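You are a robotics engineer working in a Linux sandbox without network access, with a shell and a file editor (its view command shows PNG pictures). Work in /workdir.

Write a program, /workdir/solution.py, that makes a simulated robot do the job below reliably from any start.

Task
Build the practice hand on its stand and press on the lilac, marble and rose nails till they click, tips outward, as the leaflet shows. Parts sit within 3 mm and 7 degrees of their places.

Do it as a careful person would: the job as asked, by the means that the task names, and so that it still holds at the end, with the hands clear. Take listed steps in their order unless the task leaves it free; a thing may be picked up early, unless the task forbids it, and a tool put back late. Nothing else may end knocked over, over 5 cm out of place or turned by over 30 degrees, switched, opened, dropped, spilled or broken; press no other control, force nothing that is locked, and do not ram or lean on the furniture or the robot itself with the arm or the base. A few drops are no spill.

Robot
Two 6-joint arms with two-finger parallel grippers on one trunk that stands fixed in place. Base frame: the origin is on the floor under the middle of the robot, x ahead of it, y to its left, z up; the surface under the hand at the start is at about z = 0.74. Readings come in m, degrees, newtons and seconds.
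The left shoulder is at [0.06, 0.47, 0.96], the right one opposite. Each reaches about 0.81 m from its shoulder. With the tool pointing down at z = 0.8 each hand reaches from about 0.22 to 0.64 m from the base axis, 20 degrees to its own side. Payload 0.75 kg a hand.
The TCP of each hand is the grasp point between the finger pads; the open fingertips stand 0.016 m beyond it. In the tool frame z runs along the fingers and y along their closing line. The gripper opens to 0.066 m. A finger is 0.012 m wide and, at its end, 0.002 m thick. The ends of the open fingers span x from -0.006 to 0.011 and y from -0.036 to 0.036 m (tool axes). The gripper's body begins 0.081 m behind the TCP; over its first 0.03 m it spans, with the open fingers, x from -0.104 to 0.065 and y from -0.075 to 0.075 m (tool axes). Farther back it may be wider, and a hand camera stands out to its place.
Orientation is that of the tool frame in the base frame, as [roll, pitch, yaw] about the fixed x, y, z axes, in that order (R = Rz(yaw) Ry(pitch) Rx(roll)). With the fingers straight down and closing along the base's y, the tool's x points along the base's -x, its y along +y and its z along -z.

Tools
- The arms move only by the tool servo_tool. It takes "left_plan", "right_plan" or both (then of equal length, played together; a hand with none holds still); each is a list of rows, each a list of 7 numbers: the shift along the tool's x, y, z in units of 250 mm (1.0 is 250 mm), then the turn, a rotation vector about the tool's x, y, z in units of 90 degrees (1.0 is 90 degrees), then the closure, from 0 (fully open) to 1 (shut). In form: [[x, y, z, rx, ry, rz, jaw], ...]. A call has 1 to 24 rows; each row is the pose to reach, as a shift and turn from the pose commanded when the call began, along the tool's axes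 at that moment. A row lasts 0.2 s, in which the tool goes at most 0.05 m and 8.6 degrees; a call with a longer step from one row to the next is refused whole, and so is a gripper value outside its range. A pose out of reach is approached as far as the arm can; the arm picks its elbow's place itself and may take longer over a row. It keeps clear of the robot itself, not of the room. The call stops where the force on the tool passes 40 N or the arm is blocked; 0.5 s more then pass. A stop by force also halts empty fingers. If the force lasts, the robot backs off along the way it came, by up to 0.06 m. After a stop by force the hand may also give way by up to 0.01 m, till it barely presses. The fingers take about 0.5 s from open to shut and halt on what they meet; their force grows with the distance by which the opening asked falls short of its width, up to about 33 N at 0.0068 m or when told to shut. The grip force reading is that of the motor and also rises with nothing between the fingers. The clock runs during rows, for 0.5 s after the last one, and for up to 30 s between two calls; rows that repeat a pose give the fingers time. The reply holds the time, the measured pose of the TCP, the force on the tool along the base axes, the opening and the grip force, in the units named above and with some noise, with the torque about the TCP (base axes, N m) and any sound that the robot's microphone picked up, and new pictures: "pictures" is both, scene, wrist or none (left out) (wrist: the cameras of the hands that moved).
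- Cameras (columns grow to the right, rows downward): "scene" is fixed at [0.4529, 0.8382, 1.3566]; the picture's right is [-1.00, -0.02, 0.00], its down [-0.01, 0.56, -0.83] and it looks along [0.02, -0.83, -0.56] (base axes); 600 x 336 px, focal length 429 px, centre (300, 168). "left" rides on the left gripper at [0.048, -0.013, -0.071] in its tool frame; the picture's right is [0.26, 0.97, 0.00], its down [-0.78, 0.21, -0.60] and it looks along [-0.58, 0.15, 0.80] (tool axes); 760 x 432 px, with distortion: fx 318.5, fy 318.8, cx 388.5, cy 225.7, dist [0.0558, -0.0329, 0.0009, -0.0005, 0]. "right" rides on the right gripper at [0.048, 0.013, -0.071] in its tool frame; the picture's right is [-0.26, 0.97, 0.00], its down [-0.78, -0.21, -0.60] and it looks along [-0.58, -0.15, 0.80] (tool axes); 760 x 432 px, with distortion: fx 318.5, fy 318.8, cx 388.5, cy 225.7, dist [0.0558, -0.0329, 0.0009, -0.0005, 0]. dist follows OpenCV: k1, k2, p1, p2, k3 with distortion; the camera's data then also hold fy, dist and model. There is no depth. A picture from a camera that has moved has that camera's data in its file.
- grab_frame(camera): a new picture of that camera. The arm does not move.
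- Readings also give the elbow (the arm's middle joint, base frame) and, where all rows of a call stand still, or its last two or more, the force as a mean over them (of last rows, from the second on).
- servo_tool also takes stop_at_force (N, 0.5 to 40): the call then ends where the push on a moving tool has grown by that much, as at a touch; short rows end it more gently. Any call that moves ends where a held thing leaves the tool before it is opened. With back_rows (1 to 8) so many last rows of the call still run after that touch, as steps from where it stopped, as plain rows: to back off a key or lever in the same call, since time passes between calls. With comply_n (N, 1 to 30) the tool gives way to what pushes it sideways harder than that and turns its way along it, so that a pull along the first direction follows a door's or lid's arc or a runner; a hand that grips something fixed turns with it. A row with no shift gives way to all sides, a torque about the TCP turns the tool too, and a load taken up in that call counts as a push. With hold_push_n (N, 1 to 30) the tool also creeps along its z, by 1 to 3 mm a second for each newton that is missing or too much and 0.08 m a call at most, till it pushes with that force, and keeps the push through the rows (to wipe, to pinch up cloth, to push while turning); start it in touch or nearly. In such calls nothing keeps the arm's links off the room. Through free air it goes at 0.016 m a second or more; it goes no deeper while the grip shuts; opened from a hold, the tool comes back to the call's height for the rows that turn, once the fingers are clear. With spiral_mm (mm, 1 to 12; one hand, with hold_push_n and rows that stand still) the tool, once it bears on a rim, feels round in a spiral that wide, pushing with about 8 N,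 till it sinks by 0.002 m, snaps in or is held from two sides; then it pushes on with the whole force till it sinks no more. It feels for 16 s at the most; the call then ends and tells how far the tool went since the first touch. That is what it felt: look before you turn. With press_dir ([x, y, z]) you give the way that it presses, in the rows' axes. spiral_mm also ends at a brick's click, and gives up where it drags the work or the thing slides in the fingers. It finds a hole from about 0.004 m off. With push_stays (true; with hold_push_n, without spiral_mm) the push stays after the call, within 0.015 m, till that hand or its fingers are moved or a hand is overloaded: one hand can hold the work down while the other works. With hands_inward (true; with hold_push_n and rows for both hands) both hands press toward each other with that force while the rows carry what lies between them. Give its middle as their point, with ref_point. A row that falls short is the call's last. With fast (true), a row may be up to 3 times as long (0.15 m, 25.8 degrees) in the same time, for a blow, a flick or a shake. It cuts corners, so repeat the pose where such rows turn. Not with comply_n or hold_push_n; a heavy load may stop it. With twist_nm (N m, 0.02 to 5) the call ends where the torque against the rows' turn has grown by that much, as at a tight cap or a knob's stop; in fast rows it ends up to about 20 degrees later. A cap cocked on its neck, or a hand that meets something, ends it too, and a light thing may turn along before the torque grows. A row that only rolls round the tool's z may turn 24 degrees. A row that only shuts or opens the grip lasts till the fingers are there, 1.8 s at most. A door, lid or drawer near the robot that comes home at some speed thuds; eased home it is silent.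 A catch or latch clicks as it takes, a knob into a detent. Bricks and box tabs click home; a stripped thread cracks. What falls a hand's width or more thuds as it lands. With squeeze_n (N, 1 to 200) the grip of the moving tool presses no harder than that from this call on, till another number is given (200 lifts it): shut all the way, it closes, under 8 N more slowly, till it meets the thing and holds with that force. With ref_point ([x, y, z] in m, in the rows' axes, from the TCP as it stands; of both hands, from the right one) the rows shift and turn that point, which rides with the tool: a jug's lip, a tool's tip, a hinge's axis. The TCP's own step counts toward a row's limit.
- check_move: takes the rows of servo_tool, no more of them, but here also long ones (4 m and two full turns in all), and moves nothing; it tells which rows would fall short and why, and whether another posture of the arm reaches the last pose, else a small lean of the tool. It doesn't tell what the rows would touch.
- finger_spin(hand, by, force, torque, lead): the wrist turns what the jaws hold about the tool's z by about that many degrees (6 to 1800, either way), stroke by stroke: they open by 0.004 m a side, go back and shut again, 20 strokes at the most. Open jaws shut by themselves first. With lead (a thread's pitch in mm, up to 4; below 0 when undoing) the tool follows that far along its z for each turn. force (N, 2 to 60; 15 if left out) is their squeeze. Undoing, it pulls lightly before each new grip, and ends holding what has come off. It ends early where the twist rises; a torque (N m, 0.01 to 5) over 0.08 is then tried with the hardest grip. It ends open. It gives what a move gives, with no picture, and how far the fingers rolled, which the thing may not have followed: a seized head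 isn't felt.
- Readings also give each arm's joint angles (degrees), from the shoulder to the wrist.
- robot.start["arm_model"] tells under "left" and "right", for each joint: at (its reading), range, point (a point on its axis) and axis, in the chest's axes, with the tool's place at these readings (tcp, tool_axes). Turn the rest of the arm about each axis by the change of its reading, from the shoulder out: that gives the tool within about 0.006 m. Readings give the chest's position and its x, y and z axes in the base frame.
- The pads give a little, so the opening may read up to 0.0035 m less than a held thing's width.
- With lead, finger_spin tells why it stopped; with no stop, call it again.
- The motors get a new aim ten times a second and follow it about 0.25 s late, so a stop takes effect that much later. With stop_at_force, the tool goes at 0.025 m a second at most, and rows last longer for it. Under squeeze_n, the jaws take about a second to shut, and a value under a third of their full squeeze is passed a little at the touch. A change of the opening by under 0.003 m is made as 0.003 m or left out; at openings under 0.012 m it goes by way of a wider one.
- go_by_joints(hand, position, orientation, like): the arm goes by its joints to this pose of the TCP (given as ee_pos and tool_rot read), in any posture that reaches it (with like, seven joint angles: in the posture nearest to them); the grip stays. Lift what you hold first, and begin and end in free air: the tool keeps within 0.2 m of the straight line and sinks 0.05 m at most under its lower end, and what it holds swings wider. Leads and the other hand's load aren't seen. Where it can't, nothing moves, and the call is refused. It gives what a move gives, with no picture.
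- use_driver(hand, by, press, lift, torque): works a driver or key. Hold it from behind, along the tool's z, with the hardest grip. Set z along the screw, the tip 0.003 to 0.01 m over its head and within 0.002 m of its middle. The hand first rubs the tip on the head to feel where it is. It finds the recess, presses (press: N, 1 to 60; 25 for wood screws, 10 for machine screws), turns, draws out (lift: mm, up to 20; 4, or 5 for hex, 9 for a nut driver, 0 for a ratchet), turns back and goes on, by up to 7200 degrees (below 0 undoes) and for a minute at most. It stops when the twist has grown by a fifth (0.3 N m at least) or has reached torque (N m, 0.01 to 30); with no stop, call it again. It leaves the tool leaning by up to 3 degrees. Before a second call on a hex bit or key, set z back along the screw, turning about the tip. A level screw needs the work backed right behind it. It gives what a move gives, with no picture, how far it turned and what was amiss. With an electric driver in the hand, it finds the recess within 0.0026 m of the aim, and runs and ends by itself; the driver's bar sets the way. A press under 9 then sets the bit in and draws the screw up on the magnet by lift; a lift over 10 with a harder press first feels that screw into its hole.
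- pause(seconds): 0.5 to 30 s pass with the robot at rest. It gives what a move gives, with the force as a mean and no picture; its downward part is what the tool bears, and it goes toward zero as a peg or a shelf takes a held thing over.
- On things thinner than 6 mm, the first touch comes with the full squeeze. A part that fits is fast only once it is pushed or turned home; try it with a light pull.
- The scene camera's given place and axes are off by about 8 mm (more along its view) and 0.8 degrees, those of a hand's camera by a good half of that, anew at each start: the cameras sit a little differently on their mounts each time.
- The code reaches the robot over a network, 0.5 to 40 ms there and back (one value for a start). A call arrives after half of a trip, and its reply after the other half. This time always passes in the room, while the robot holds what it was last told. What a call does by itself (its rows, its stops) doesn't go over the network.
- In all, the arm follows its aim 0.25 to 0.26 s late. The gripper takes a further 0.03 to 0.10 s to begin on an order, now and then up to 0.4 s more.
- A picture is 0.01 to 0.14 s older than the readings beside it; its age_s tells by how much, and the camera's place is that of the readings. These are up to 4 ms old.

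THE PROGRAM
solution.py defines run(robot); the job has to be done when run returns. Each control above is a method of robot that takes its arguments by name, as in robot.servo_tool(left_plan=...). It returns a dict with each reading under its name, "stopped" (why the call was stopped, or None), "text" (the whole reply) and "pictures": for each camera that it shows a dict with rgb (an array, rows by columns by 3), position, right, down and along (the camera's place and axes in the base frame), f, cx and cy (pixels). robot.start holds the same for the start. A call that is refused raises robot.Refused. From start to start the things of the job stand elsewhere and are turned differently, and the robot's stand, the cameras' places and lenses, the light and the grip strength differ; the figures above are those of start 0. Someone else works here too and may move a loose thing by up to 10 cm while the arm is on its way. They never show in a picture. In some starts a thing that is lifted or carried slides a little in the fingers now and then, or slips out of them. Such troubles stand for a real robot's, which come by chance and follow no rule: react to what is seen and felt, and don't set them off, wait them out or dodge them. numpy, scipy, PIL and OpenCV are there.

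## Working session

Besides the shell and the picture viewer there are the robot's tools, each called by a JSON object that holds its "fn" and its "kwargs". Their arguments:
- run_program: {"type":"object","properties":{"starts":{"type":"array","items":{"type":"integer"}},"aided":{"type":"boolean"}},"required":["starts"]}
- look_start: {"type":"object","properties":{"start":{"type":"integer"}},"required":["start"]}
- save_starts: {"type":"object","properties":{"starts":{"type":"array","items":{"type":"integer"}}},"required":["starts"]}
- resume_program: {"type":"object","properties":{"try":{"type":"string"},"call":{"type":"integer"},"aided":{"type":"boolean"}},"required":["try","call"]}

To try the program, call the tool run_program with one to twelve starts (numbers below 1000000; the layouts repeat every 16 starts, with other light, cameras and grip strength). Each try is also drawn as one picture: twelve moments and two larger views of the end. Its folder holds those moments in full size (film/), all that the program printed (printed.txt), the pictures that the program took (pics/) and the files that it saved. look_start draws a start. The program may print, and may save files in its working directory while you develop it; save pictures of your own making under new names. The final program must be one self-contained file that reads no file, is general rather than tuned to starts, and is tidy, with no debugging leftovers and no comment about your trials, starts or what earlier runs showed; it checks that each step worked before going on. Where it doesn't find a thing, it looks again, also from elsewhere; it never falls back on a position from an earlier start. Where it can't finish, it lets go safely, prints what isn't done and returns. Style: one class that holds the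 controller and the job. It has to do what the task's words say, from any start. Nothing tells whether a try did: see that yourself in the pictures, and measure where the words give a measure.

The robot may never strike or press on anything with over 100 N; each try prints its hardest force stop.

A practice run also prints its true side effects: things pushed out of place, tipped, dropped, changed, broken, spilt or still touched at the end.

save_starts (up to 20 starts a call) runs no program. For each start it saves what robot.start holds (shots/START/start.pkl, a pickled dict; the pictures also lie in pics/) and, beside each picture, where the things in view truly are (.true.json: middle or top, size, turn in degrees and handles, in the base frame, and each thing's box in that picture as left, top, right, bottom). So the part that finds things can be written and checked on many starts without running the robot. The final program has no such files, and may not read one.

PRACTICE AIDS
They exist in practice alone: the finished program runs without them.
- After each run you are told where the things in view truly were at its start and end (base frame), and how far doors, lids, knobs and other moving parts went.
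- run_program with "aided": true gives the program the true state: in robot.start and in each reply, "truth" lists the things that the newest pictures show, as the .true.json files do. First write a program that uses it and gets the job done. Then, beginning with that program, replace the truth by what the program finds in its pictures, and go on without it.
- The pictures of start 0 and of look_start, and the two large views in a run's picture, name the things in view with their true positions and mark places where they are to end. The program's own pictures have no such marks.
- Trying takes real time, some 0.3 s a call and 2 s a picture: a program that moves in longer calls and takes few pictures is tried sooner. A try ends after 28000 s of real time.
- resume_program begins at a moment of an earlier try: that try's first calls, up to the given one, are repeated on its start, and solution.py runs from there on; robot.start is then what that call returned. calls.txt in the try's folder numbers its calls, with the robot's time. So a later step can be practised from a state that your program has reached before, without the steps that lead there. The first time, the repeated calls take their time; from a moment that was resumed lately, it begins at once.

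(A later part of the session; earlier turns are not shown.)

```bash
cd /workdir && wc -l src/*.py && cat build.sh && cat solution.py | head -80 && cat ed.py && cat devrun.py
```

```text
    75 src/a_base.py
   130 src/b1_shapes.py
   278 src/b2_pictures.py
    43 src/b3_kinds.py
    91 src/b4_grips.py
    43 src/b5_steps.py
    47 src/c_head.py
   254 src/d_arm.py
   298 src/e_see.py
   269 src/f_plan.py
   260 src/g_handle.py
   419 src/h_job.py
     2 src/z_run.py
  2209 total
#!/bin/bash
cd /workdir; python3 - <<'P'
import glob
parts=[open(f).read().rstrip('\n') for f in sorted(glob.glob('src/*.py'))]
out=parts[0]
for p in parts[1:]: out+=('\n\n' if p.startswith('    ') else '\n\n\n')+p
open('job.py','w').write(out+'\n')
P
import sys,os; sys.path.insert(0,'/workdir')
from dv import *
def run(robot):
    b=from_picture(robot,'078_start119',662);arm=b.left;st=b.steps['ring nail']
    def show(tag):
        r=b.robot.grab_frame(camera='left');b.reply=dict(b.reply,truth=r['truth']);print(tag,'t %.1f w%.1f'%(r['t'],arm.width),'F%.1f'%b.reply['left_finger_force'],told(b,'marble'),'tip',(b.tool(arm)@TIP)[:3,3]*1e3)
    b.slacken(arm,6);show('slack')
    try:
        for k in range(4):
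            b.travel(arm,b.station(st,arm,(0,-3,22+40*(k%2))));show('moved')
    except Setback as e: print(e)
    b.inspect((0.3,-0.05,0.74),0.28,0,arm);show('end')
import os;os.chdir('/workdir')
def sub(f,a,b):
    s=open('src/'+f).read();assert s.count(a)==1,(f,a,s.count(a));open('src/'+f,'w').write(s.replace(a,b))
def between(f,a,z,b):
    s=open('src/'+f).read();assert s.count(a)==1,(f,a,s.count(a));i=s.index(a);j=s.index(z,i+1) if z else len(s);open('src/'+f,'w').write(s[:i]+b+s[j:])
import sys; sys.path.insert(0,'/workdir')
from dv import *
def run(robot):
    watch(HandBuilder(Tap(robot))).run()
```

```bash
cd /workdir && cat src/h_job.py
```

```text
    # ------------------------------------------------------------ the job

    def work(self):
        return list(self.steps.values())[1:]

    def survey(self):
        """Looks over the table from several sides with each hand, which also calibrates the arms."""
        views = []
        for arm in self.arms:
            self.calibrate_camera(self.view_of(arm, self.robot.start['pictures'][arm.name]))
        self.park(self.left)
        for tour, arm in enumerate((self.right, self.left, self.right)):
            if tour == 2 and len(self.known()) >= len(self.things) - 1:
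                break
            for x, y, distance, yaw, pitch in SURVEY:
                self.set_jaws(arm, 66 if yaw else 20)
                turn = spin('z', yaw * arm.side) @ spin('y', -pitch) @ DOWN
                self.travel(arm, self.aim_camera(arm, turn, (x, y * arm.side, TABLE), distance))
                views.append(self.snap(arm))
                self.calibrate_camera(views[-1])
                self.observe(views[-1])
                self.discover(views[-1])
            self.park(arm)
        for thing in self.known()[::-1]:
            if thing is not self.stand:
                self.rest(thing)
        self.fixtures += [(POST, self.where(thing)) for thing in self.known() if self.on_post(thing)]
        self.map_table(views)

    def find(self, kind):
        """The loose things of a kind; looks for a lost one where it was last, and if none is known all over the table."""
        def found():
            return [thing for thing in self.known() if thing.kind is kind and not any(step.thing is thing and step.done for step in self.work())]

        def lost():
            return [thing.last for thing in self.things if thing.kind is kind and thing.T is None and thing.last is not None]

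        places = list(product((0.33, 0.46, 0.58), (0.04, -0.12, -0.26, -0.4, 0.2, 0.36)))
        for last in lost():
            places.sort(key=lambda place: norm(place - last[:2]))
            for distance, yaw in (0.26, 0), (0.22, 80), (0.22, -60):
                if lost():
                    self.inspect(last, distance, yaw)
        for thing in self.things:
            if not found() and kind.group == thing.kind.group == 'finger' and thing.parent is None and 0 <= self.trust_in(thing) < 1:
                self.identify(thing)
        for yaw, place in product((10, 80), places):
            if not found():
                self.inspect(place, 0.26, yaw)
        if not found():
            raise LookupError(f'no {kind.name} is to be seen')
        return found()

    def place_stand(self):
        """Pulls the stand nearer, by its key or a bare peg, if the work on it would be hard to reach."""
        self.find(STAND)
        move, T = self.best_stand_shift(), self.where(self.stand)
        if not move.any():
            return
        grips = STAND.grips + ([] if self.steps['cradle bar'].done else PEG_GRIPS)
        costs = sum(self.strains(self.stand, grips, at) for at in (T, pose(move) @ T)) + [grip.cost for grip in grips]
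        plan = self.cheapest(costs + [[20 * bool(arm.load)] for arm in self.arms], grips)
        if np.isinf(plan.cost):
            return
        if plan.arm.load:
            self.set_aside(plan.arm)
            return self.place_stand()
        self.grasp(self.stand, plan)
        self.move(plan.arm, pose(move * (1 + 0.005 / norm(move))) @ self.tool(plan.arm), 5)
        self.let_go(plan.arm)
        self.declare(self.stand, pose([*self.stand.T[:2, 3], TABLE]) @ spin('z', heading(self.stand.T)), FLAT / 2)
        self.review(plan.arm)

    def misfit(self, step, thing):
        """A part's shift (mm) and turn (degrees) from its seat."""
        return to_twist(inv(self.seat_of(step)) @ self.where(thing)) / spread(1, 1)

    def engaged(self, step, thing):
        """Whether a finger has its peg in its socket, or a nail lies on its finger."""
        off = self.misfit(step, thing)
        if step.kind.group == 'nail':
            return norm(off[:2]) < 8 and off[2] < 3
        return step.kind.group == 'finger' and -step.fit.depth + 2 < off[1] < 5 and norm(off[[0, 2]]) < 5 and norm(off[3:]) < 15

    def choose(self, step):
        """The loose part to use for a step, once it is clear what it is and how it lies, and the plan for taking it."""
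        for _ in range(6):
            things = self.find(step.kind)
            engaged = [thing for thing in things if self.engaged(step, thing)]
            strays = [thing for thing in things if step.kind.group in ('nail', 'cradle') and thing.last is not None]
            if strays:
                self.examine(strays[0])
                continue
            thing, plan = min(((thing, self.plan(step, thing)) for thing in engaged or things), key=lambda option: option[1].cost)
            if step.kind.group != 'finger' or engaged or thing.trust == 1:
                return thing, plan
            self.identify(thing)
        raise Setback(f'the {step.kind.name} cannot be made out')

    def fetch(self, step):
        """Takes the part for a step in a grip that can fit it, by way of a free spot if need be."""
        for _ in range(4):
            thing, plan = self.choose(step)
            if np.isinf(plan.cost):
                self.lose(thing)
                raise Setback(f'the {thing.kind.name} cannot be gripped as it lies')
            low = self.lies_flat(thing)
            self.grasp(thing, plan)
            if low:
                self.draw_out(plan.arm)
            if plan.then:
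                self.pass_over(thing, plan)
                return plan.then.arm
            if plan.put is None:
                return plan.arm
            self.put_down(plan.arm, plan.put)
        raise Setback(f'the {step.kind.name} does not come to lie as it should')

    def station(self, step, arm, offset):
        """The tool pose that has the held part this far (mm) from its seat."""
        return self.seat_of(step) @ shift(*offset) @ inv(arm.load.T)

    def align(self, step, arm, offset, across, along, tries):
        """Brings the engaging point of the held part to a station, to so many millimetres across and along its way."""
        return self.settle(arm, self.station(step, arm, offset), apply(arm.load.T, np.array(step.fit.point) * MM),
                           np.where(step.fit.out, along, across), self.seat_of(step)[:3, :3], tries)

    def watch(self, arm, play=0.0):
        """Looks at the held part and the stand, which may have slid by so many millimetres."""
        self.loosen(self.stand, spread((play, play, 0), (0, 0, play / 2)))
        self.look(arm)
        if not any(thing.seen for thing in (self.stand, *self.family(self.stand))):
            raise Setback('the stand is not where it was')
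        if arm.load.seen is False and arm.load.shown > 0.27:
            raise Setback(f'the {arm.load.kind.name} is not in the jaws as it was')

    def present(self, step, arm):
        """Carries the held part to the last station before its seat."""
        self.rise(arm, 15)
        self.look(arm)
        if np.isinf(self.strain(arm, self.station(step, arm, step.fit.way[1]), arm.width, self.obstacles(arm.load))):
            self.set_aside(arm, step)
            raise Setback(f'the {step.kind.name} cannot be fitted as it lies in the jaws')
        for finger in self.family(self.stand):
            if finger.kind.group == 'finger':
                self.loosen(finger, FINGER_PLAY, shift(y=8))
        seen = False
        for go, offset, play in zip((self.travel, self.move), step.fit.way, (1, 0)):
            go(arm, self.station(step, arm, offset))
            self.watch(arm, play)
            seen = seen or step.on.thing.seen
        if step.kind.group == 'nail' and not seen:
            raise Setback(f'the {step.on.name} is not where it was')

    def gap(self, step, thing):
        """How far (mm) a part still has to go along its way."""
        off = self.misfit(step, thing)
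        return (off[:3] + np.cross(off[3:] * DEG, step.fit.point)) @ step.fit.out

    def enter(self, step, arm):
        """Feels the held part into the mouth of its seat."""
        out, depth = step.fit.out, step.fit.depth
        for a, b in ((0, 0), (0, 0), (0, 1), (1, 0)) if step.failures % 2 == 0 else ((0, 0), (0, 0), (0, -1), (-1, 0)):
            aside = 1.1 * np.array([a, b * abs(out[2]), b * abs(out[1])])
            aside[2] += self.align(step, arm, out * (depth + 2) + aside, 0.5, 1, 10) * (1 - out[2])
            self.move(arm, self.station(step, arm, out * (depth - 2.5) + aside), 3)
            self.align(step, arm, out * (depth - 2.5) + aside, 0.6, 2, 3)
            self.move(arm, self.station(step, arm, out * (depth - 8)), 3)
            self.watch(arm, 2.5)
            if self.gap(step, arm.load) < depth - 4.2:
                return
            self.move(arm, self.station(step, arm, out * (depth + 2)), 3)
            self.watch(arm, 0.5)
        self.move(arm, self.station(step, arm, step.fit.way[1]))
        raise Setback(f'the {step.name} did not go in')

    def slide_in(self, step, arm):
        """Slides the held cradle bar, palm or finger into its seat."""
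        if not self.engaged(step, arm.load):
            self.present(step, arm)
            self.enter(step, arm)
        for _ in range(3):
            self.move(arm, self.station(step, arm, -step.fit.out), 3)
            if step.kind is CRADLE:
                self.bear_down(arm, self.station(step, arm, (0, 0, 0)), 10)
                self.relax(arm)
            self.watch(arm, 1.5)
            if self.gap(step, arm.load) < 1:
                break
        self.let_go(arm, step.on.thing)
        self.loosen(step.thing, spread(1, 2))

    def lay_on(self, step, arm):
        """Lays the held nail on its finger; it is let go only right over the middle, as it would glance off elsewhere."""
        nail, finger = arm.load, step.on.thing
        self.present(step, arm)
        for round_ in range(6):
            self.align(step, arm, NAIL_RELEASE, np.array([0.45, 0.75, 0]), 1, 8)
            self.loosen(finger, FINGER_PLAY / 2, shift(y=8))
            self.watch(arm)
            off = self.misfit(step, nail) - np.r_[NAIL_RELEASE, 0, 0, 0]
            if (finger.seen or round_ > 1) and np.all(np.abs(off) < np.array([0.6, 0.8, 1.4, 4, 4, 2.5]) * (1 + round_ / 12)):
                break
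        else:
            raise Setback(f'the {step.name} does not come to hang over its finger')
        self.let_go(arm, finger, 15)
        self.loosen(finger, FINGER_PULL, shift(y=8))
        flat = shift(*nail.T[:2, 3] / MM, step.seat[2, 3] / MM + NAIL_PROUD) @ spin('z', heading(nail.T))
        self.declare(nail, flat, spread((1, 1, 0.3), (1, 1, 5)), finger)

    def look_on_finger(self, step):
        """Looks whether a nail that has gone missing lies on the finger that it was meant for."""
        finger, play = step.on.thing, spread((2, 3, 1), (3, 3, 10))
        for yaw in 20, -50:
            nail = next((thing for thing in self.things if thing.kind is step.kind and thing.T is None), None)
            if nail is None:
                return
            self.loosen(finger, FINGER_PULL, shift(y=8))
            view = self.inspect(self.seat_of(step)[:3, 3], 0.2, yaw)
            if view and nail.T is None and finger.T is not None:
                poses = [step.seat @ shift(z=NAIL_PROUD) @ spin('z', turn) for turn in range(0, 360, 30)]
                best = max((self.try_pose(view, nail, nail.kind, T, play, finger) for T in poses), key=SCORE)
                if best.score > 0.6:
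                    self.declare(nail, best.fitted, play / 2, finger)
                    self.observe(view)
                    step.thing, nail.last = nail, None

    def hold_palm(self, arm, palm, hold):
        """Holds the palm down, as a push on a fingertip would lever it off its key."""
        self.set_jaws(arm, 66)
        self.travel(arm, above(self.where(palm) @ hold, 30))
        self.look(arm)
        self.set_jaws(arm, 0)
        goal = self.where(palm) @ hold
        self.move(arm, above(goal, 3), 5)
        self.settle(arm, above(goal, 1), TIP[:3, 3], (2, 2, 1.5), tries=4)
        self.bear_down(arm, goal, 26)

    def press_on(self, step):
        """Presses on the laid nail with shut jaws till it clicks."""
        nail, plan = step.thing, self.plan_press(step.thing)
        if np.isinf(plan.cost):
            raise Setback(f'the {step.name} cannot be pressed as the stand is placed')
        arm, helper = plan.arm, self.other(plan.arm)
        self.used[arm.name, id(plan.press)] += 1
        if norm(to_twist(inv(self.tool(arm)) @ plan.tool) / spread(30, 8)) > 1:
            self.park(helper)
            self.travel(arm, above(plan.tool, 18))
            self.look(arm)
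        self.hold_palm(helper, nail.parent.parent, plan.hold.T)
        self.set_jaws(arm, 0)
        self.move(arm, above(self.pressing_pose(nail, plan.tool), 6))
        self.loosen(self.stand, spread((0.7, 0.7, 0), (0, 0, 0.3)))
        self.look(arm)
        if abs(self.misfit(step, nail)[5]) > 6:
            raise Setback(f'the {step.name} lies askew')
        goal = self.pressing_pose(nail, plan.tool)
        self.settle(arm, above(goal, 1), lowest_corner(goal), (0.7, 0.9, 1), self.where(nail)[:3, :3])
        self.move(arm, above(goal, -2), 3)
        self.bear_down(arm, goal, 37, lambda: self.clicks)
        if self.clicks:
            step.done, nail.T = True, nail.T @ shift(z=-NAIL_PROUD)
        for hand in arm, helper:
            self.rise(hand, 25)
            self.set_jaws(hand, 66)
        self.park(helper)
        if not self.clicks:
            if step.failures % 2:
                nail.last = self.middle(nail)
                self.undo(step)
            raise Setback(f'the {step.name} did not click')

    def sits(self, step, tolerance=2.5):
        """Whether a part was seen in its seat, as far as the last look showed it."""
        off = self.misfit(step, step.thing)
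        middle = off[:3] + np.cross(off[3:] * DEG, step.kind.body.centre / MM)
        return step.thing.seen is not False and norm(middle) < tolerance and norm(off[3:]) < 5

    def install(self, step):
        """Fits a part and makes sure that it sits; a nail that already lies in its place is only pressed on."""
        self.clicks = 0
        if step.kind.group == 'nail' and step.failures:
            self.look_on_finger(step)
        if not (step.thing and step.thing.parent is step.on.thing and step.thing.seen and self.sits(step)):
            self.undo(step)
            if not any(later.done for later in self.work()[1:]) and not any(arm.load and arm.load.kind is PALM for arm in self.arms):
                self.place_stand()
            arm = next((arm for arm in self.arms if arm.load), None) or self.fetch(step)
            step.thing = arm.load
            if step.kind.group == 'nail':
                self.lay_on(step, arm)
            else:
                self.slide_in(step, arm)
            self.loosen(self.stand, spread((1, 1, 0), (0, 0, 0.5)))
            self.look_at_seat(arm, step)
            if not self.sits(step):
                self.review(arm)
                if not self.sits(step):
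                    raise Setback(f'the {step.name} does not sit in its place')
        if step.kind.group == 'nail':
            self.press_on(step)
        step.done = True
        self.trust_seat(step)

    def trust_seat(self, step):
        """Takes in that a part in its seat has little play."""
        A, noise = np.zeros((6, len(self.doubt))), np.diag(step.fit.play ** 2)
        A[:, step.thing.slots] = np.eye(6)
        self.correct(A, inv(noise), solve(noise, to_twist(inv(step.thing.T) @ step.seat)), 0)

    def undo(self, step):
        """Takes a part as loose again."""
        thing, step.thing, step.done = step.thing, None, False
        if thing and thing.parent is step.on.thing:
            self.hand_over(thing, None)
            if thing.seen is False:
                self.lose(thing)

    def review(self, arm=None, yaw=45):
        """Looks at the stand and all that is on it from farther away."""
        if self.stand.T is not None:
            self.loosen(self.stand, FLAT / 3)
            for thing in self.family(self.stand):
                self.loosen(thing, spread(0.7, 1))
            self.inspect(apply(self.where(self.stand), (0, -0.03, 0)), 0.24, yaw, arm)
            if not self.stand.seen and (self.stand.shown > 0.6 or not any(thing.seen for thing in self.family(self.stand))):
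                self.lose(self.stand)
        self.find(STAND)

    def audit(self, arm=None, yaw=45):
        """Reviews the work; a fitted part that three looks from different sides miss has left its seat."""
        missed = [step for step in self.work() if step.done]
        for turn in (0, -50, 45):
            if missed or not turn:
                self.review(arm, yaw + turn)
                missed = [step for step in missed if not step.thing.seen and (turn or step.thing.seen is False and step.thing.shown > 0.4)]
        for step in missed[::-1]:
            if not (step.kind.group == 'nail' and any(step.on is other for other in missed)):
                self.undo(step)

    def recover(self, step):
        """Gets both hands clear after a setback; keeps a part in the jaws only for a second try."""
        if step.on and step.kind.group == 'nail' and self.clicks:
            step.done = True
        for arm in sorted(self.arms, key=lambda arm: apply(self.tool(arm), TIP[:3, 3])[0]):
            self.relax(arm)
            if arm.load is self.stand:
                self.let_go(arm)
            elif arm.load and self.engaged(step, arm.load):
                self.let_go(arm)
            elif apply(self.tool(arm), TIP[:3, 3])[2] < TABLE + 0.075:
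                self.rise(arm, 30)
        for arm in self.arms:
            if arm.load and (arm.load.seen is False or step.failures % 3 == 0):
                self.park(self.other(arm))
                self.set_aside(arm, step)
        self.audit()

    def next_step(self):
        return next((step for step in self.work() if not step.done), None)

    def attempt(self, step, action):
        """Tries something till it works or another step has become due, up to a limit."""
        due, troubled = self.next_step(), False
        self.used.clear()
        while step.failures < 12 and self.reply['t'] < PATIENCE:
            try:
                if troubled:
                    self.recover(step)
                if self.next_step() is due:
                    action()
                return
            except Setback as trouble:
                print(f'{step.name}: {trouble}')
                step.failures += 1
                troubled = True
        raise LookupError(f'the {step.name} could not be put in place')

    def check(self, tolerance):
        """Looks the finished hand over with each camera; a finger that has crept out by so many millimetres is fitted again."""
        fingers = [step for step in self.work() if step.kind.group == 'finger']
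        for step in fingers:
            self.loosen(step.thing, spread((0.3, 2.5, 0.3), 0.5))
        for arm in self.arms:
            self.audit(arm, 20)
        for step in fingers:
            if step.done and step.on.done and not self.sits(step, tolerance):
                self.undo(step)

    def build(self):
        for tolerance in 2.4, 2.8, 3.2:
            while step := self.next_step():
                self.attempt(step, lambda: self.install(step))
            self.attempt(self.steps['stand'], lambda: self.check(tolerance))
            if not self.next_step():
                break

    def withdraw(self, arm):
        """Lays down what a hand still holds and takes it clear of the work."""
        for _ in range(3):
            try:
                self.relax(arm)
                if arm.load:
                    self.set_aside(arm)
                return self.park(arm)
            except Setback as trouble:
                print(trouble)

    def run(self):
        try:
            self.attempt(self.steps['stand'], self.survey)
            self.build()
        except LookupError as trouble:
            print(trouble)
        finally:
            for arm in self.arms:
                self.withdraw(arm)
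        missing = [step.name for step in self.work() if not step.done]
        print('Not done: ' + ', '.join(missing) if missing else 'The hand is built and all five nails have clicked.')
```

```bash
cd /workdir && cat src/g_handle.py src/b5_steps.py src/b4_grips.py
```

```text
    # ------------------------------------------------------------ handling

    def travel(self, arm, goal):
        """Takes the hand and its load to a pose, no higher over the things on the way than is safe."""
        start, ends = self.tool(arm), (arm.q, self.joints_for(arm, goal))
        if ends[1] is None:
            raise Setback('out of reach')
        points = np.vstack([HOUSING, jaw_points(arm.width)[::3]])
        if arm.load:
            points = np.vstack([points, apply(arm.load.T, arm.load.kind.body.points)])
        obstacles = self.obstacles(arm.load)
        way = [start] + [self.true_chain(arm, q)[0] for q in self.straight(arm, *ends, 12)]
        lowest = np.array([apply(T, points)[:, 2].min() for T in way])
        for height in TABLE + np.arange(40, 130, 10) * MM:
            raised = [above(T, max(height - low, 0) / MM) for T, low in zip(way, lowest)]
            if all(self.room(apply(T, points), obstacles) > 20 for T in raised):
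                break
        path = [arm.q]
        for T in [*raised[:-1:3], raised[-1], goal]:
            q = self.joints_for(arm, T, path[-1])
            if q is not None and np.abs(q - path[-1]).max() > 0.05 * DEG:
                path += self.straight(arm, path[-1], q, 30)
        self.drive(arm, path[1:] + [ends[1]])

    def rise(self, arm, mm):
        """Lifts the hand straight up, or draws it back if it cannot reach that."""
        T = self.tool(arm)
        for goal in above(T, mm), above(T, mm / 2) @ shift(z=-mm / 2), T @ shift(z=-mm):
            if self.joints_for(arm, goal, arm.q) is not None:
                return self.move(arm, goal, 8)

    def park(self, arm):
        goal = pose((0.31, 0.36 * arm.side, 0.95)) @ DOWN
        if norm(self.tool(arm)[:3, 3] - goal[:3, 3]) > 0.05:
            self.travel(arm, goal)

    def inspect(self, target, distance, yaw=0, arm=None):
        """Looks down at a place, with the given arm or the nearer one."""
        nearer = self.left if target[1] > 0 else self.right
        for arm in [arm] if arm else (nearer, self.other(nearer)):
            goal = self.vantage(arm, np.array([*target[:2], TABLE + 0.01]), distance, -arm.side * yaw)
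            if goal is not None:
                self.park(self.other(arm))
                if not arm.load:
                    self.set_jaws(arm, 66)
                self.travel(arm, goal)
                return self.look(arm)

    def examine(self, thing):
        """Finds out whether a stray nail or cradle bar has come to lie on its back."""
        is_nail = thing.kind.group == 'nail'
        shows_underside = shows_nail_underside if is_nail else shows_cradle_underside
        upside_down = False
        for yaw in (0, 70, -50):
            view = self.inspect(self.middle(thing), 0.17 if is_nail else 0.2, yaw)
            if thing.T is None:
                return
            if view and thing.seen:
                upside_down |= shows_underside(view, inv(self.trace_camera(view.arm)[0]) @ self.where(thing))
        if upside_down != (thing.T[2, 2] < 0):
            self.declare(thing, thing.T @ (ON_ITS_BACK if is_nail else turned(thing.kind.body, DOWN)), thing.kind.doubt / 2)
        if is_nail:
            self.find_height(thing, ON_ITS_BACK if upside_down else np.eye(4))
        if thing.T is not None:
            thing.last = None

    def find_height(self, nail, side):
        """Finds out how high a stray nail lies, which shows only from low down."""
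        T, spot, play = nail.T, self.low_vantage(nail), spread((2, 2, 1.5), (1, 1, 4))
        if np.isfinite(spot.cost) and T[2, 3] < TABLE + 0.03:
            self.park(self.other(spot.arm))
            self.set_jaws(spot.arm, 66)
            self.travel(spot.arm, spot.tool)
            view, flat = self.snap(spot.arm), pose([*T[:2, 3], TABLE]) @ spin('z', np.arctan2(-T[0, 1], T[1, 1]) / DEG) @ side
            best = max((self.try_pose(view, nail, nail.kind, above(flat, height), play) for height in range(-2, 23, 4)), key=SCORE)
            if best.score > 0.5:
                self.declare(nail, best.T, play)
                self.observe(view)

    def identify(self, finger):
        """Tells which of the loose fingers this is by its length and girth, which only close looks from above show."""
        loose = [thing for thing in self.things if thing.kind.group == 'finger' and thing.parent is None]
        kinds, scores = {thing.kind.name: thing.kind for thing in loose}, Counter()
        for yaw in (0, 70, -50) if len(kinds) > 1 else ():
            view = self.inspect(self.middle(finger), 0.2, yaw)
            if finger.T is None:
                return
            if view and finger.shown > 0.85:
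                scores.update({name: max(map(SCORE, self.try_variants(view, finger, kind))) for name, kind in kinds.items()})
                (_, best), (_, second) = scores.most_common(2)
                if best > second + 0.08:
                    break
        kind = kinds[scores.most_common(1)[0][0]] if scores else finger.kind
        if kind is not finger.kind:
            rival = min((thing for thing in loose if thing.kind is kind), key=self.trust_in)
            for thing, new in (rival, finger.kind), (finger, kind):
                if thing.T is not None:
                    self.declare(thing, thing.T @ pose(thing.kind.body.centre - new.body.centre), new.doubt / 2)
                thing.kind, thing.trust = new, 0
        finger.trust = 1

    def opening(self, tool, thing):
        """The widest that the jaws should open around a thing without touching its neighbours."""
        widths = np.minimum(thing.kind.width + np.array([9, 6] if self.lies_flat(thing) else [14, 11, 8, 6]), 66)
        return next((width for width in widths if self.jaw_room(tool, width, self.obstacles(thing)) > 1.5), widths[-1])

    def confirm(self, thing, expected):
        """Makes sure that the last look showed a thing about where it was expected."""
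        if thing.T is not None and not thing.seen and thing.shown > 0.25:
            self.lose(thing)
        if thing.T is None or np.any(np.abs(to_twist(inv(expected) @ self.where(thing))) > spread(9, 12)):
            raise Setback(f'the {thing.kind.name} is not where it was')
        if thing.parent is None and thing is not self.stand:
            self.rest(thing)

    def reach_for(self, thing, plan, aloft):
        """Brings the open jaws around a thing, looking at it twice on the way."""
        arm, expected = plan.arm, self.where(thing)
        up = expected[:3, 2] if aloft else np.array([0, 0, 1])

        def over(mm):
            return pose(up * mm * MM) @ self.where(thing) @ plan.hold

        self.set_jaws(arm, 66)
        hover = self.aim_camera(arm, over(0), self.middle(thing), 0.155 + thing.kind.body.radius / 3)
        self.travel(arm, hover if self.joints_for(arm, hover) is not None else over(50))
        self.loosen(thing, spread((2, 2, 0.5), (1, 1, 3)))
        view = self.look(arm)
        if thing.T is not None and thing.parent is None and thing is not self.stand and thing.shown > 0.8:
            self.reconsider(view, thing)
        self.confirm(thing, expected)
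        height = next((mm for mm in (22, 30, 38) if self.room(apply(over(mm), jaw_points(66)), self.obstacles()) > 6), 46)
        self.move(arm, over(38 if aloft else height), 10)
        self.look(arm)
        self.confirm(thing, expected)
        self.set_jaws(arm, 45 if plan.grip.askew else self.opening(over(0), thing))
        self.settle(arm, over(height - 6), within=(1, 1, 1.5 if aloft else 3))
        if self.lies_flat(thing):
            # the pads have to rest on the surface to get low enough
            self.move(arm, over(5), 5)
            self.look(arm)
            self.confirm(thing, expected)
            self.settle(arm, over(4), TIP[:3, 3], (0.8, 0.8, 0.8), tries=6)
            self.bear_down(arm, over(0), 7)
            self.relax(arm)
        else:
            self.move(arm, over(2), 5)
            self.settle(arm, over(0), TIP[:3, 3], (0.8, 0.8, 0.7), tries=6)

    def lies_flat(self, thing):
        return thing.kind.group == 'nail' and self.middle(thing)[2] < TABLE + 0.016

    def on_post(self, thing):
        return thing.kind.group == 'nail' and thing.parent is None and 0.016 < self.middle(thing)[2] - TABLE < 0.026

    def grasp(self, thing, plan):
        """Takes hold of a thing on the table or in the other hand."""
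        arm, aloft = plan.arm, self.other(plan.arm).load is thing
        if not aloft:
            self.park(self.other(arm))
        self.used[arm.name, id(plan.grip)] += 1
        self.reach_for(thing, plan, aloft)
        self.set_jaws(arm, 0)
        if not (arm.width > 4 and (plan.grip.askew or thing is self.stand or abs(arm.width + 1 - thing.kind.width) < 3 + thing.kind.width / 15)):
            self.set_jaws(arm, arm.width + 25)
            if self.lies_flat(thing):
                self.lose(thing)
            raise Setback(f'the jaws did not close on the {thing.kind.name} as they should')
        if self.on_post(thing):
            self.fixtures.append((POST, self.where(thing)))
        self.hand_over(thing, arm)
        arm.load, pads = thing, inv(thing.T) @ TIP
        self.loosen(thing, spread((0.7, 2, 0.7), (4, 1.5, 4)), pads)
        if not plan.grip.askew:
            # the pads centre a part and square it up
            A, noise = np.zeros((3, len(self.doubt))), np.diag([0.6 * MM, 1.5 * DEG, 1.5 * DEG]) ** 2
            A[:, thing.slots] = adjoint(inv(pads))[1::2]
            self.correct(A, inv(noise), solve(noise, to_twist(inv(plan.hold @ TIP) @ pads)[1::2]), 0)

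    def draw_out(self, arm):
        """Draws a held nail out sideways from under what would be in the way of lifting it."""
        T, obstacles = self.tool(arm), self.obstacles(arm.load)
        points = apply(T, np.vstack([apply(arm.load.T, arm.load.kind.body.points), jaw_points(arm.width)]))

        def cost(slide):
            way = [shift(*slide / 2, 3)] + [shift(*slide, mm) for mm in range(3, 40, 6)]
            return norm(slide) / 12 - min(0, *(self.room(apply(at, points), obstacles) for at in way))

        slide = min((mm * spin('z', yaw)[:2, 0] for mm in (0, 8, 16, 24) for yaw in range(0, 360, 30)), key=cost)
        if slide.any():
            self.move(arm, shift(*slide, 2) @ T, 4)

    def pass_over(self, thing, plan):
        """Offers the held part to the other hand; puts it back if that does not take it."""
        giver, taker, origin = plan.arm, plan.then.arm, self.tool(plan.arm)
        try:
            self.rise(giver, 30)
            self.travel(giver, plan.air @ plan.hold)
            self.look(giver)
            self.grasp(thing, plan.then)
        except Setback:
            self.draw_back(taker)
            if giver.load:
                self.put_down(giver, origin)
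            raise
        self.release(giver, giver.width + 14)
        self.draw_back(giver)

    def draw_back(self, arm):
        self.move(arm, self.tool(arm) @ shift(z=-45), 8)
        self.park(arm)

    def reconsider(self, view, thing):
        """Tries whether a close picture shows a thing turned otherwise."""
        own, *rivals = self.try_variants(view, thing, thing.kind)
        best = max(rivals, key=SCORE)
        if best.score > max(own.score + 0.04, 0.5):
            self.lose(thing)
            self.adopt(best)

    def let_go(self, arm, parent=None, rise=35):
        thing = arm.load
        self.relax(arm)
        width = 66 if thing is self.stand else max(self.opening(self.tool(arm), thing), arm.width + 7)
        self.hand_over(thing, parent)
        if thing.kind.group == 'nail':
            # the pads guide it as it falls
            self.release(arm, arm.width + 4)
            self.set_jaws(arm, width)
        else:
            # around a finger, wider jaws could wedge between the cradle bar's dividers
            self.release(arm, thing.kind.width + 4.2 if thing.kind.group == 'finger' else width)
        self.rise(arm, rise)
        self.set_jaws(arm, 66)

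    def put_down(self, arm, tool):
        """Sets the held part down with the tool at this pose and finds out how it lies."""
        thing = arm.load
        self.travel(arm, above(tool, 12))
        self.settle(arm, above(tool, 8), within=(3, 3, 1.5), tries=3)
        low = max(0.5, (apply(tool @ thing.T, thing.kind.body.points)[:, 2].min() - apply(tool, jaw_points(arm.width))[:, 2].min()) / MM + PAD_BEYOND_TIP)
        self.move(arm, above(tool, low + 0.5), 4)
        self.settle(arm, above(tool, low), TIP[:3, 3], (3, 3, 1), tries=3)
        if thing.kind.group == 'nail':
            self.bear_down(arm, tool, 6)
        self.let_go(arm)
        self.lose(thing)
        self.inspect(thing.last, 0.19, 30, arm)

    def set_aside(self, arm, step=None):
        """Puts a part down that cannot be fitted as it is held."""
        thing = arm.load
        take = np.array([[0 if one is arm else np.inf] for one in self.arms])
        give = np.minimum(self.fitting_costs(step, thing), 50) if step else np.zeros((2, len(thing.kind.grips)))
        plan = self.plan_relay(thing, ([Bag(T=inv(thing.T))], take), (thing.kind.grips, give))
        if np.isinf(plan.cost):
            low = apply(self.where(thing), thing.kind.body.points)
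            drop = next(mm for mm in range(400) if self.room(low - (0, 0, mm * MM), self.obstacles(thing)) < 3 or low[:, 2].min() - mm * MM < TABLE)
            plan.put = above(self.tool(arm), -drop)
        self.put_down(arm, plan.put)
# ---------------------------------------------------------------- the leaflet's steps (mm)

def finger_seat(angle):
    return shift(0, 22.9, 12) @ spin('z', angle) @ shift(y=-88.3)


def nail_seat(finger):
    return shift(0, 5.1 - finger.length, 2.8)


# how a finger may move in its socket, and how it may when jaws have brushed it
FINGER_PLAY = spread((0.1, 0.5, 0.1), (0.1, 0.3, 1.5))
FINGER_PULL = spread((0.1, 4, 0.1), (0.1, 0.3, 1.5))
NAIL_TOP = np.array([0, 2.7, 5.2]) * MM
# how far over its seat a nail lies before it has clicked, and where it is let go
NAIL_PROUD = 1.5
NAIL_RELEASE = np.array([0, -1.2, 4.8])

# name, kind of part, what it goes on, its seat in the frame of that
STEPS = (
    ('cradle bar', CRADLE, 'stand', shift(-10, -68.2, 8.8)),
    ('palm', PALM, 'stand', shift(-10.3, 27.8, 23.0)),
    ('middle finger', LONG, 'palm', finger_seat(7)),
    ('index finger', MEDIUM, 'palm', finger_seat(21)),
    ('ring finger', MEDIUM, 'palm', finger_seat(-7)),
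    ('little finger', SHORT, 'palm', finger_seat(-21)),
    ('thumb', THUMB, 'palm', shift(47.3, -18.6, 12) @ spin('z', 52)),
    ('middle nail', MARBLE, 'middle finger', nail_seat(LONG)),
    ('ring nail', MARBLE, 'ring finger', nail_seat(MEDIUM)),
    ('index nail', LILAC, 'index finger', nail_seat(MEDIUM)),
    ('little nail', LILAC, 'little finger', nail_seat(SHORT)),
    ('thumb nail', ROSY, 'thumb', nail_seat(THUMB)),
)

# out: the way that a part comes off; depth: how far it engages; point: where it engages; way: stations before the seat;
# play: how loosely it sits
FITS = {
    'cradle': Bag(out=np.array([0, 0, 1]), depth=8.3, point=(0, 0, 0), way=((0, 0, 28), (0, 0, 13)), play=spread(0.4, 0.5)),
    'palm': Bag(out=np.array([0, 0, 1]), depth=14.5, point=(0, -7, 0), way=((0, 0, 34), (0, 0, 19)), play=spread(0.4, (0.5, 0.5, 1))),
    'finger': Bag(out=np.array([0, -1, 0]), depth=17.3, point=(0, 17, 0), way=((0, -25, 18), (0, -22, 3)),
                  play=spread((0.4, 2, 0.4), (0.5, 1.5, 1.5))),
    'nail': Bag(out=np.array([0, 0, 1]), depth=1, point=(0, 0, 0), way=((0, -3, 22), (0, -2.5, 10)), play=spread(1, 2)),
}
# ---------------------------------------------------------------- the gripper's shape and its grips (mm)

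TIP = shift(3, 0, 16)
PAD_BEYOND_TIP = 1.7
WRIST = np.array([0, 0, -0.2])
# rail, jaw roots, motor, bracket, camera and wrist
BLOCKS = (((-20, 30), (-75, 75), (-104, -77)), ((-33, 30), (-45, 45), (-77, -45)), ((-35, 20), (-24, 24), (-140, -104)),
          ((-108, -35), (-26, 26), (-142, -96)), ((30, 66), (-27, 27), (-98, -70)), ((-36, 36), (-36, 36), (-220, -140)))
HOUSING = np.vstack([box(*(np.linspace(low, high, 2 + (high - low) // 26) for low, high in block)) for block in BLOCKS]) * MM
BLADE = np.array([(x, y, z) for z, left, right, inner, outer in
                  (np.array([16, -1.9, 8, 0, 1.75]) + share * np.array([-58, -20.7, 11.5, 5.6, 25]) for share in np.linspace(0, 1, 14) ** 2)
                  for x in np.linspace(left, right, 5) for y in (inner, outer)]) * MM


def jaw_points(width):
    return np.vstack([(BLADE + (0, width * MM / 2, 0)) * (1, side, 1) for side in (1, -1)])


def lowest_corner(tool):
    """The point of the fingertips, in the tool frame, that first meets a level surface."""
    return apply(TIP, np.array([-5 * np.clip(tool[2, 0] / 0.15, -1, 1), 0, PAD_BEYOND_TIP]) * MM)


OTHER_HAND = shape(*[(box(*(np.add(span, (-8, 8)) for span in block)), DARK) for block in BLOCKS], (jaw_points(28) / MM, DARK))


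def distance_to(body, points):
    """How far points, given in the body's frame, at least lie outside it."""
    return np.maximum.reduceat(points @ body.planes[:, :3].T + body.planes[:, 3], body.first, axis=1).min()


def leaning(x, y, z, yaw, lean):
    """The tool's pose with the fingertips at a point, at a heading and leant towards its camera."""
    return shift(x, y, z) @ spin('z', yaw) @ spin('y', -lean) @ DOWN @ inv(TIP)


def grips_at(spots, watched=(0, 0, 0), askew=False):
    """Tool poses in a part's frame for spots (x, y, z of the fingertips, heading, cost), flipped and leant.

    A grip costs more if the camera faces away from the watched point. Askew grips only serve to bring a part nearer.
    """
    grips = []
    for (x, y, z, yaw, cost), flip, lean in product(spots, (0, 180), range(-48, 49, 8)):
        T = leaning(x, y, z + 5 * abs(np.sin(lean * DEG)), yaw + flip, lean)
        blind = apply(inv(T), np.array(watched) * MM)[0] > 20 * MM
        grips.append(Bag(T=T, cost=cost + (lean / 20) ** 2 + 2 * blind, crowding=0, askew=askew))
    return grips


def grips_for(kind):
    if kind is STAND:
        return grips_at([(-10, 21, 28, 90, 0), (-10, 21, 28, 0, 0)], (-10, 21, 28))
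    if kind is CRADLE:
        return cradle_grips((0, 7, -7, 14, -14), 0)
    if kind is PALM:
        return grips_at([(0.5, 51, 7, 90, 0)])
    if kind.group == 'nail':
        return nail_grips([(0, 6, -1.7, 90, 0)]) + grips_at([(0, 0, -1, 90 + a, 12) for a in (25, -25)], askew=True)
    spots = [(0, -y, z, 90, ((y - 28) / 12) ** 2 + cost) for y in np.arange(22, kind.length - 22, 9) for z, cost in ((-4, 0), (-1.5, 4))]
    return grips_at(spots, (0, 16, 0)) + grips_at([(0, -28, -4, 90 + a, abs(a) / 2) for a in (20, -20, 40, -40)], askew=True)


def slant_costs(grips):
    """Slanting pads touch the surface with a corner only, and slide over a nail that lies flat on it."""
    return np.array([(np.arccos(-grip.T[2, 2].clip(-1)) / (7 * DEG)) ** 2 for grip in grips])


def cradle_grips(angles, best):
    """Grips across the cradle bar at angles along its arc."""
    return grips_at([(126 * np.sin(a * DEG), 120 - 126 * np.cos(a * DEG), 5, a, ((abs(a) - best) / 8) ** 2) for a in angles])


def nail_grips(spots):
    """Slanting pads are shifted to meet the nail where it is widest; leaning out over its tip leaves room for the other hand."""
    grips = grips_at(spots, (0, 40, 0))
    for grip in grips:
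        grip.T = shift(y=4.5 * grip.T[1, 2]) @ grip.T
        grip.crowding = np.clip(26 - np.arcsin(grip.T[1, 2]) / DEG, 0, 30) / 3
    return grips


for _kind in KINDS:
    _kind.grips = grips_for(_kind)
PEG_GRIPS = grips_at([(20, -70.2, 12.8, 90 + a, 25 + abs(a) / 2) for a in (0, 20, -20)], (20, -70, 13))
END_GRIPS = {'finger': grips_at([(0, -7, -4, 90, 0)], (0, -30, 0)), 'cradle': cradle_grips((21, -21, 14, -14), 21)}
# a nail on its back is taken at a slant and swung round till it hangs root down, past upright, from where it falls over
FLIP_TAKE = Bag(T=leaning(0, 9, 3.5, 270, -43), cost=0, askew=False)
FLIP_ENDS = [Bag(T=leaning(0, 8, 6.5, 90, lean), cost=cost) for lean, cost in ((58, 0), (56, 1), (53.5, 6))]
NAIL_PRESSES = nail_grips([(0, 0, 0, 90 + a, abs(a) / 15) for a in (0, 35, -35, 60, -60)])
PALM_HOLDS = grips_at([(x, y, 24.1 + PAD_BEYOND_TIP, yaw, 0) for yaw in range(0, 180, 20)
                       for x, y in ((0, -42), (20, -38), (-20, -38), (0, -22), (24, -14), (-20, -18), (0, 0))], (0, -15, 24))
```

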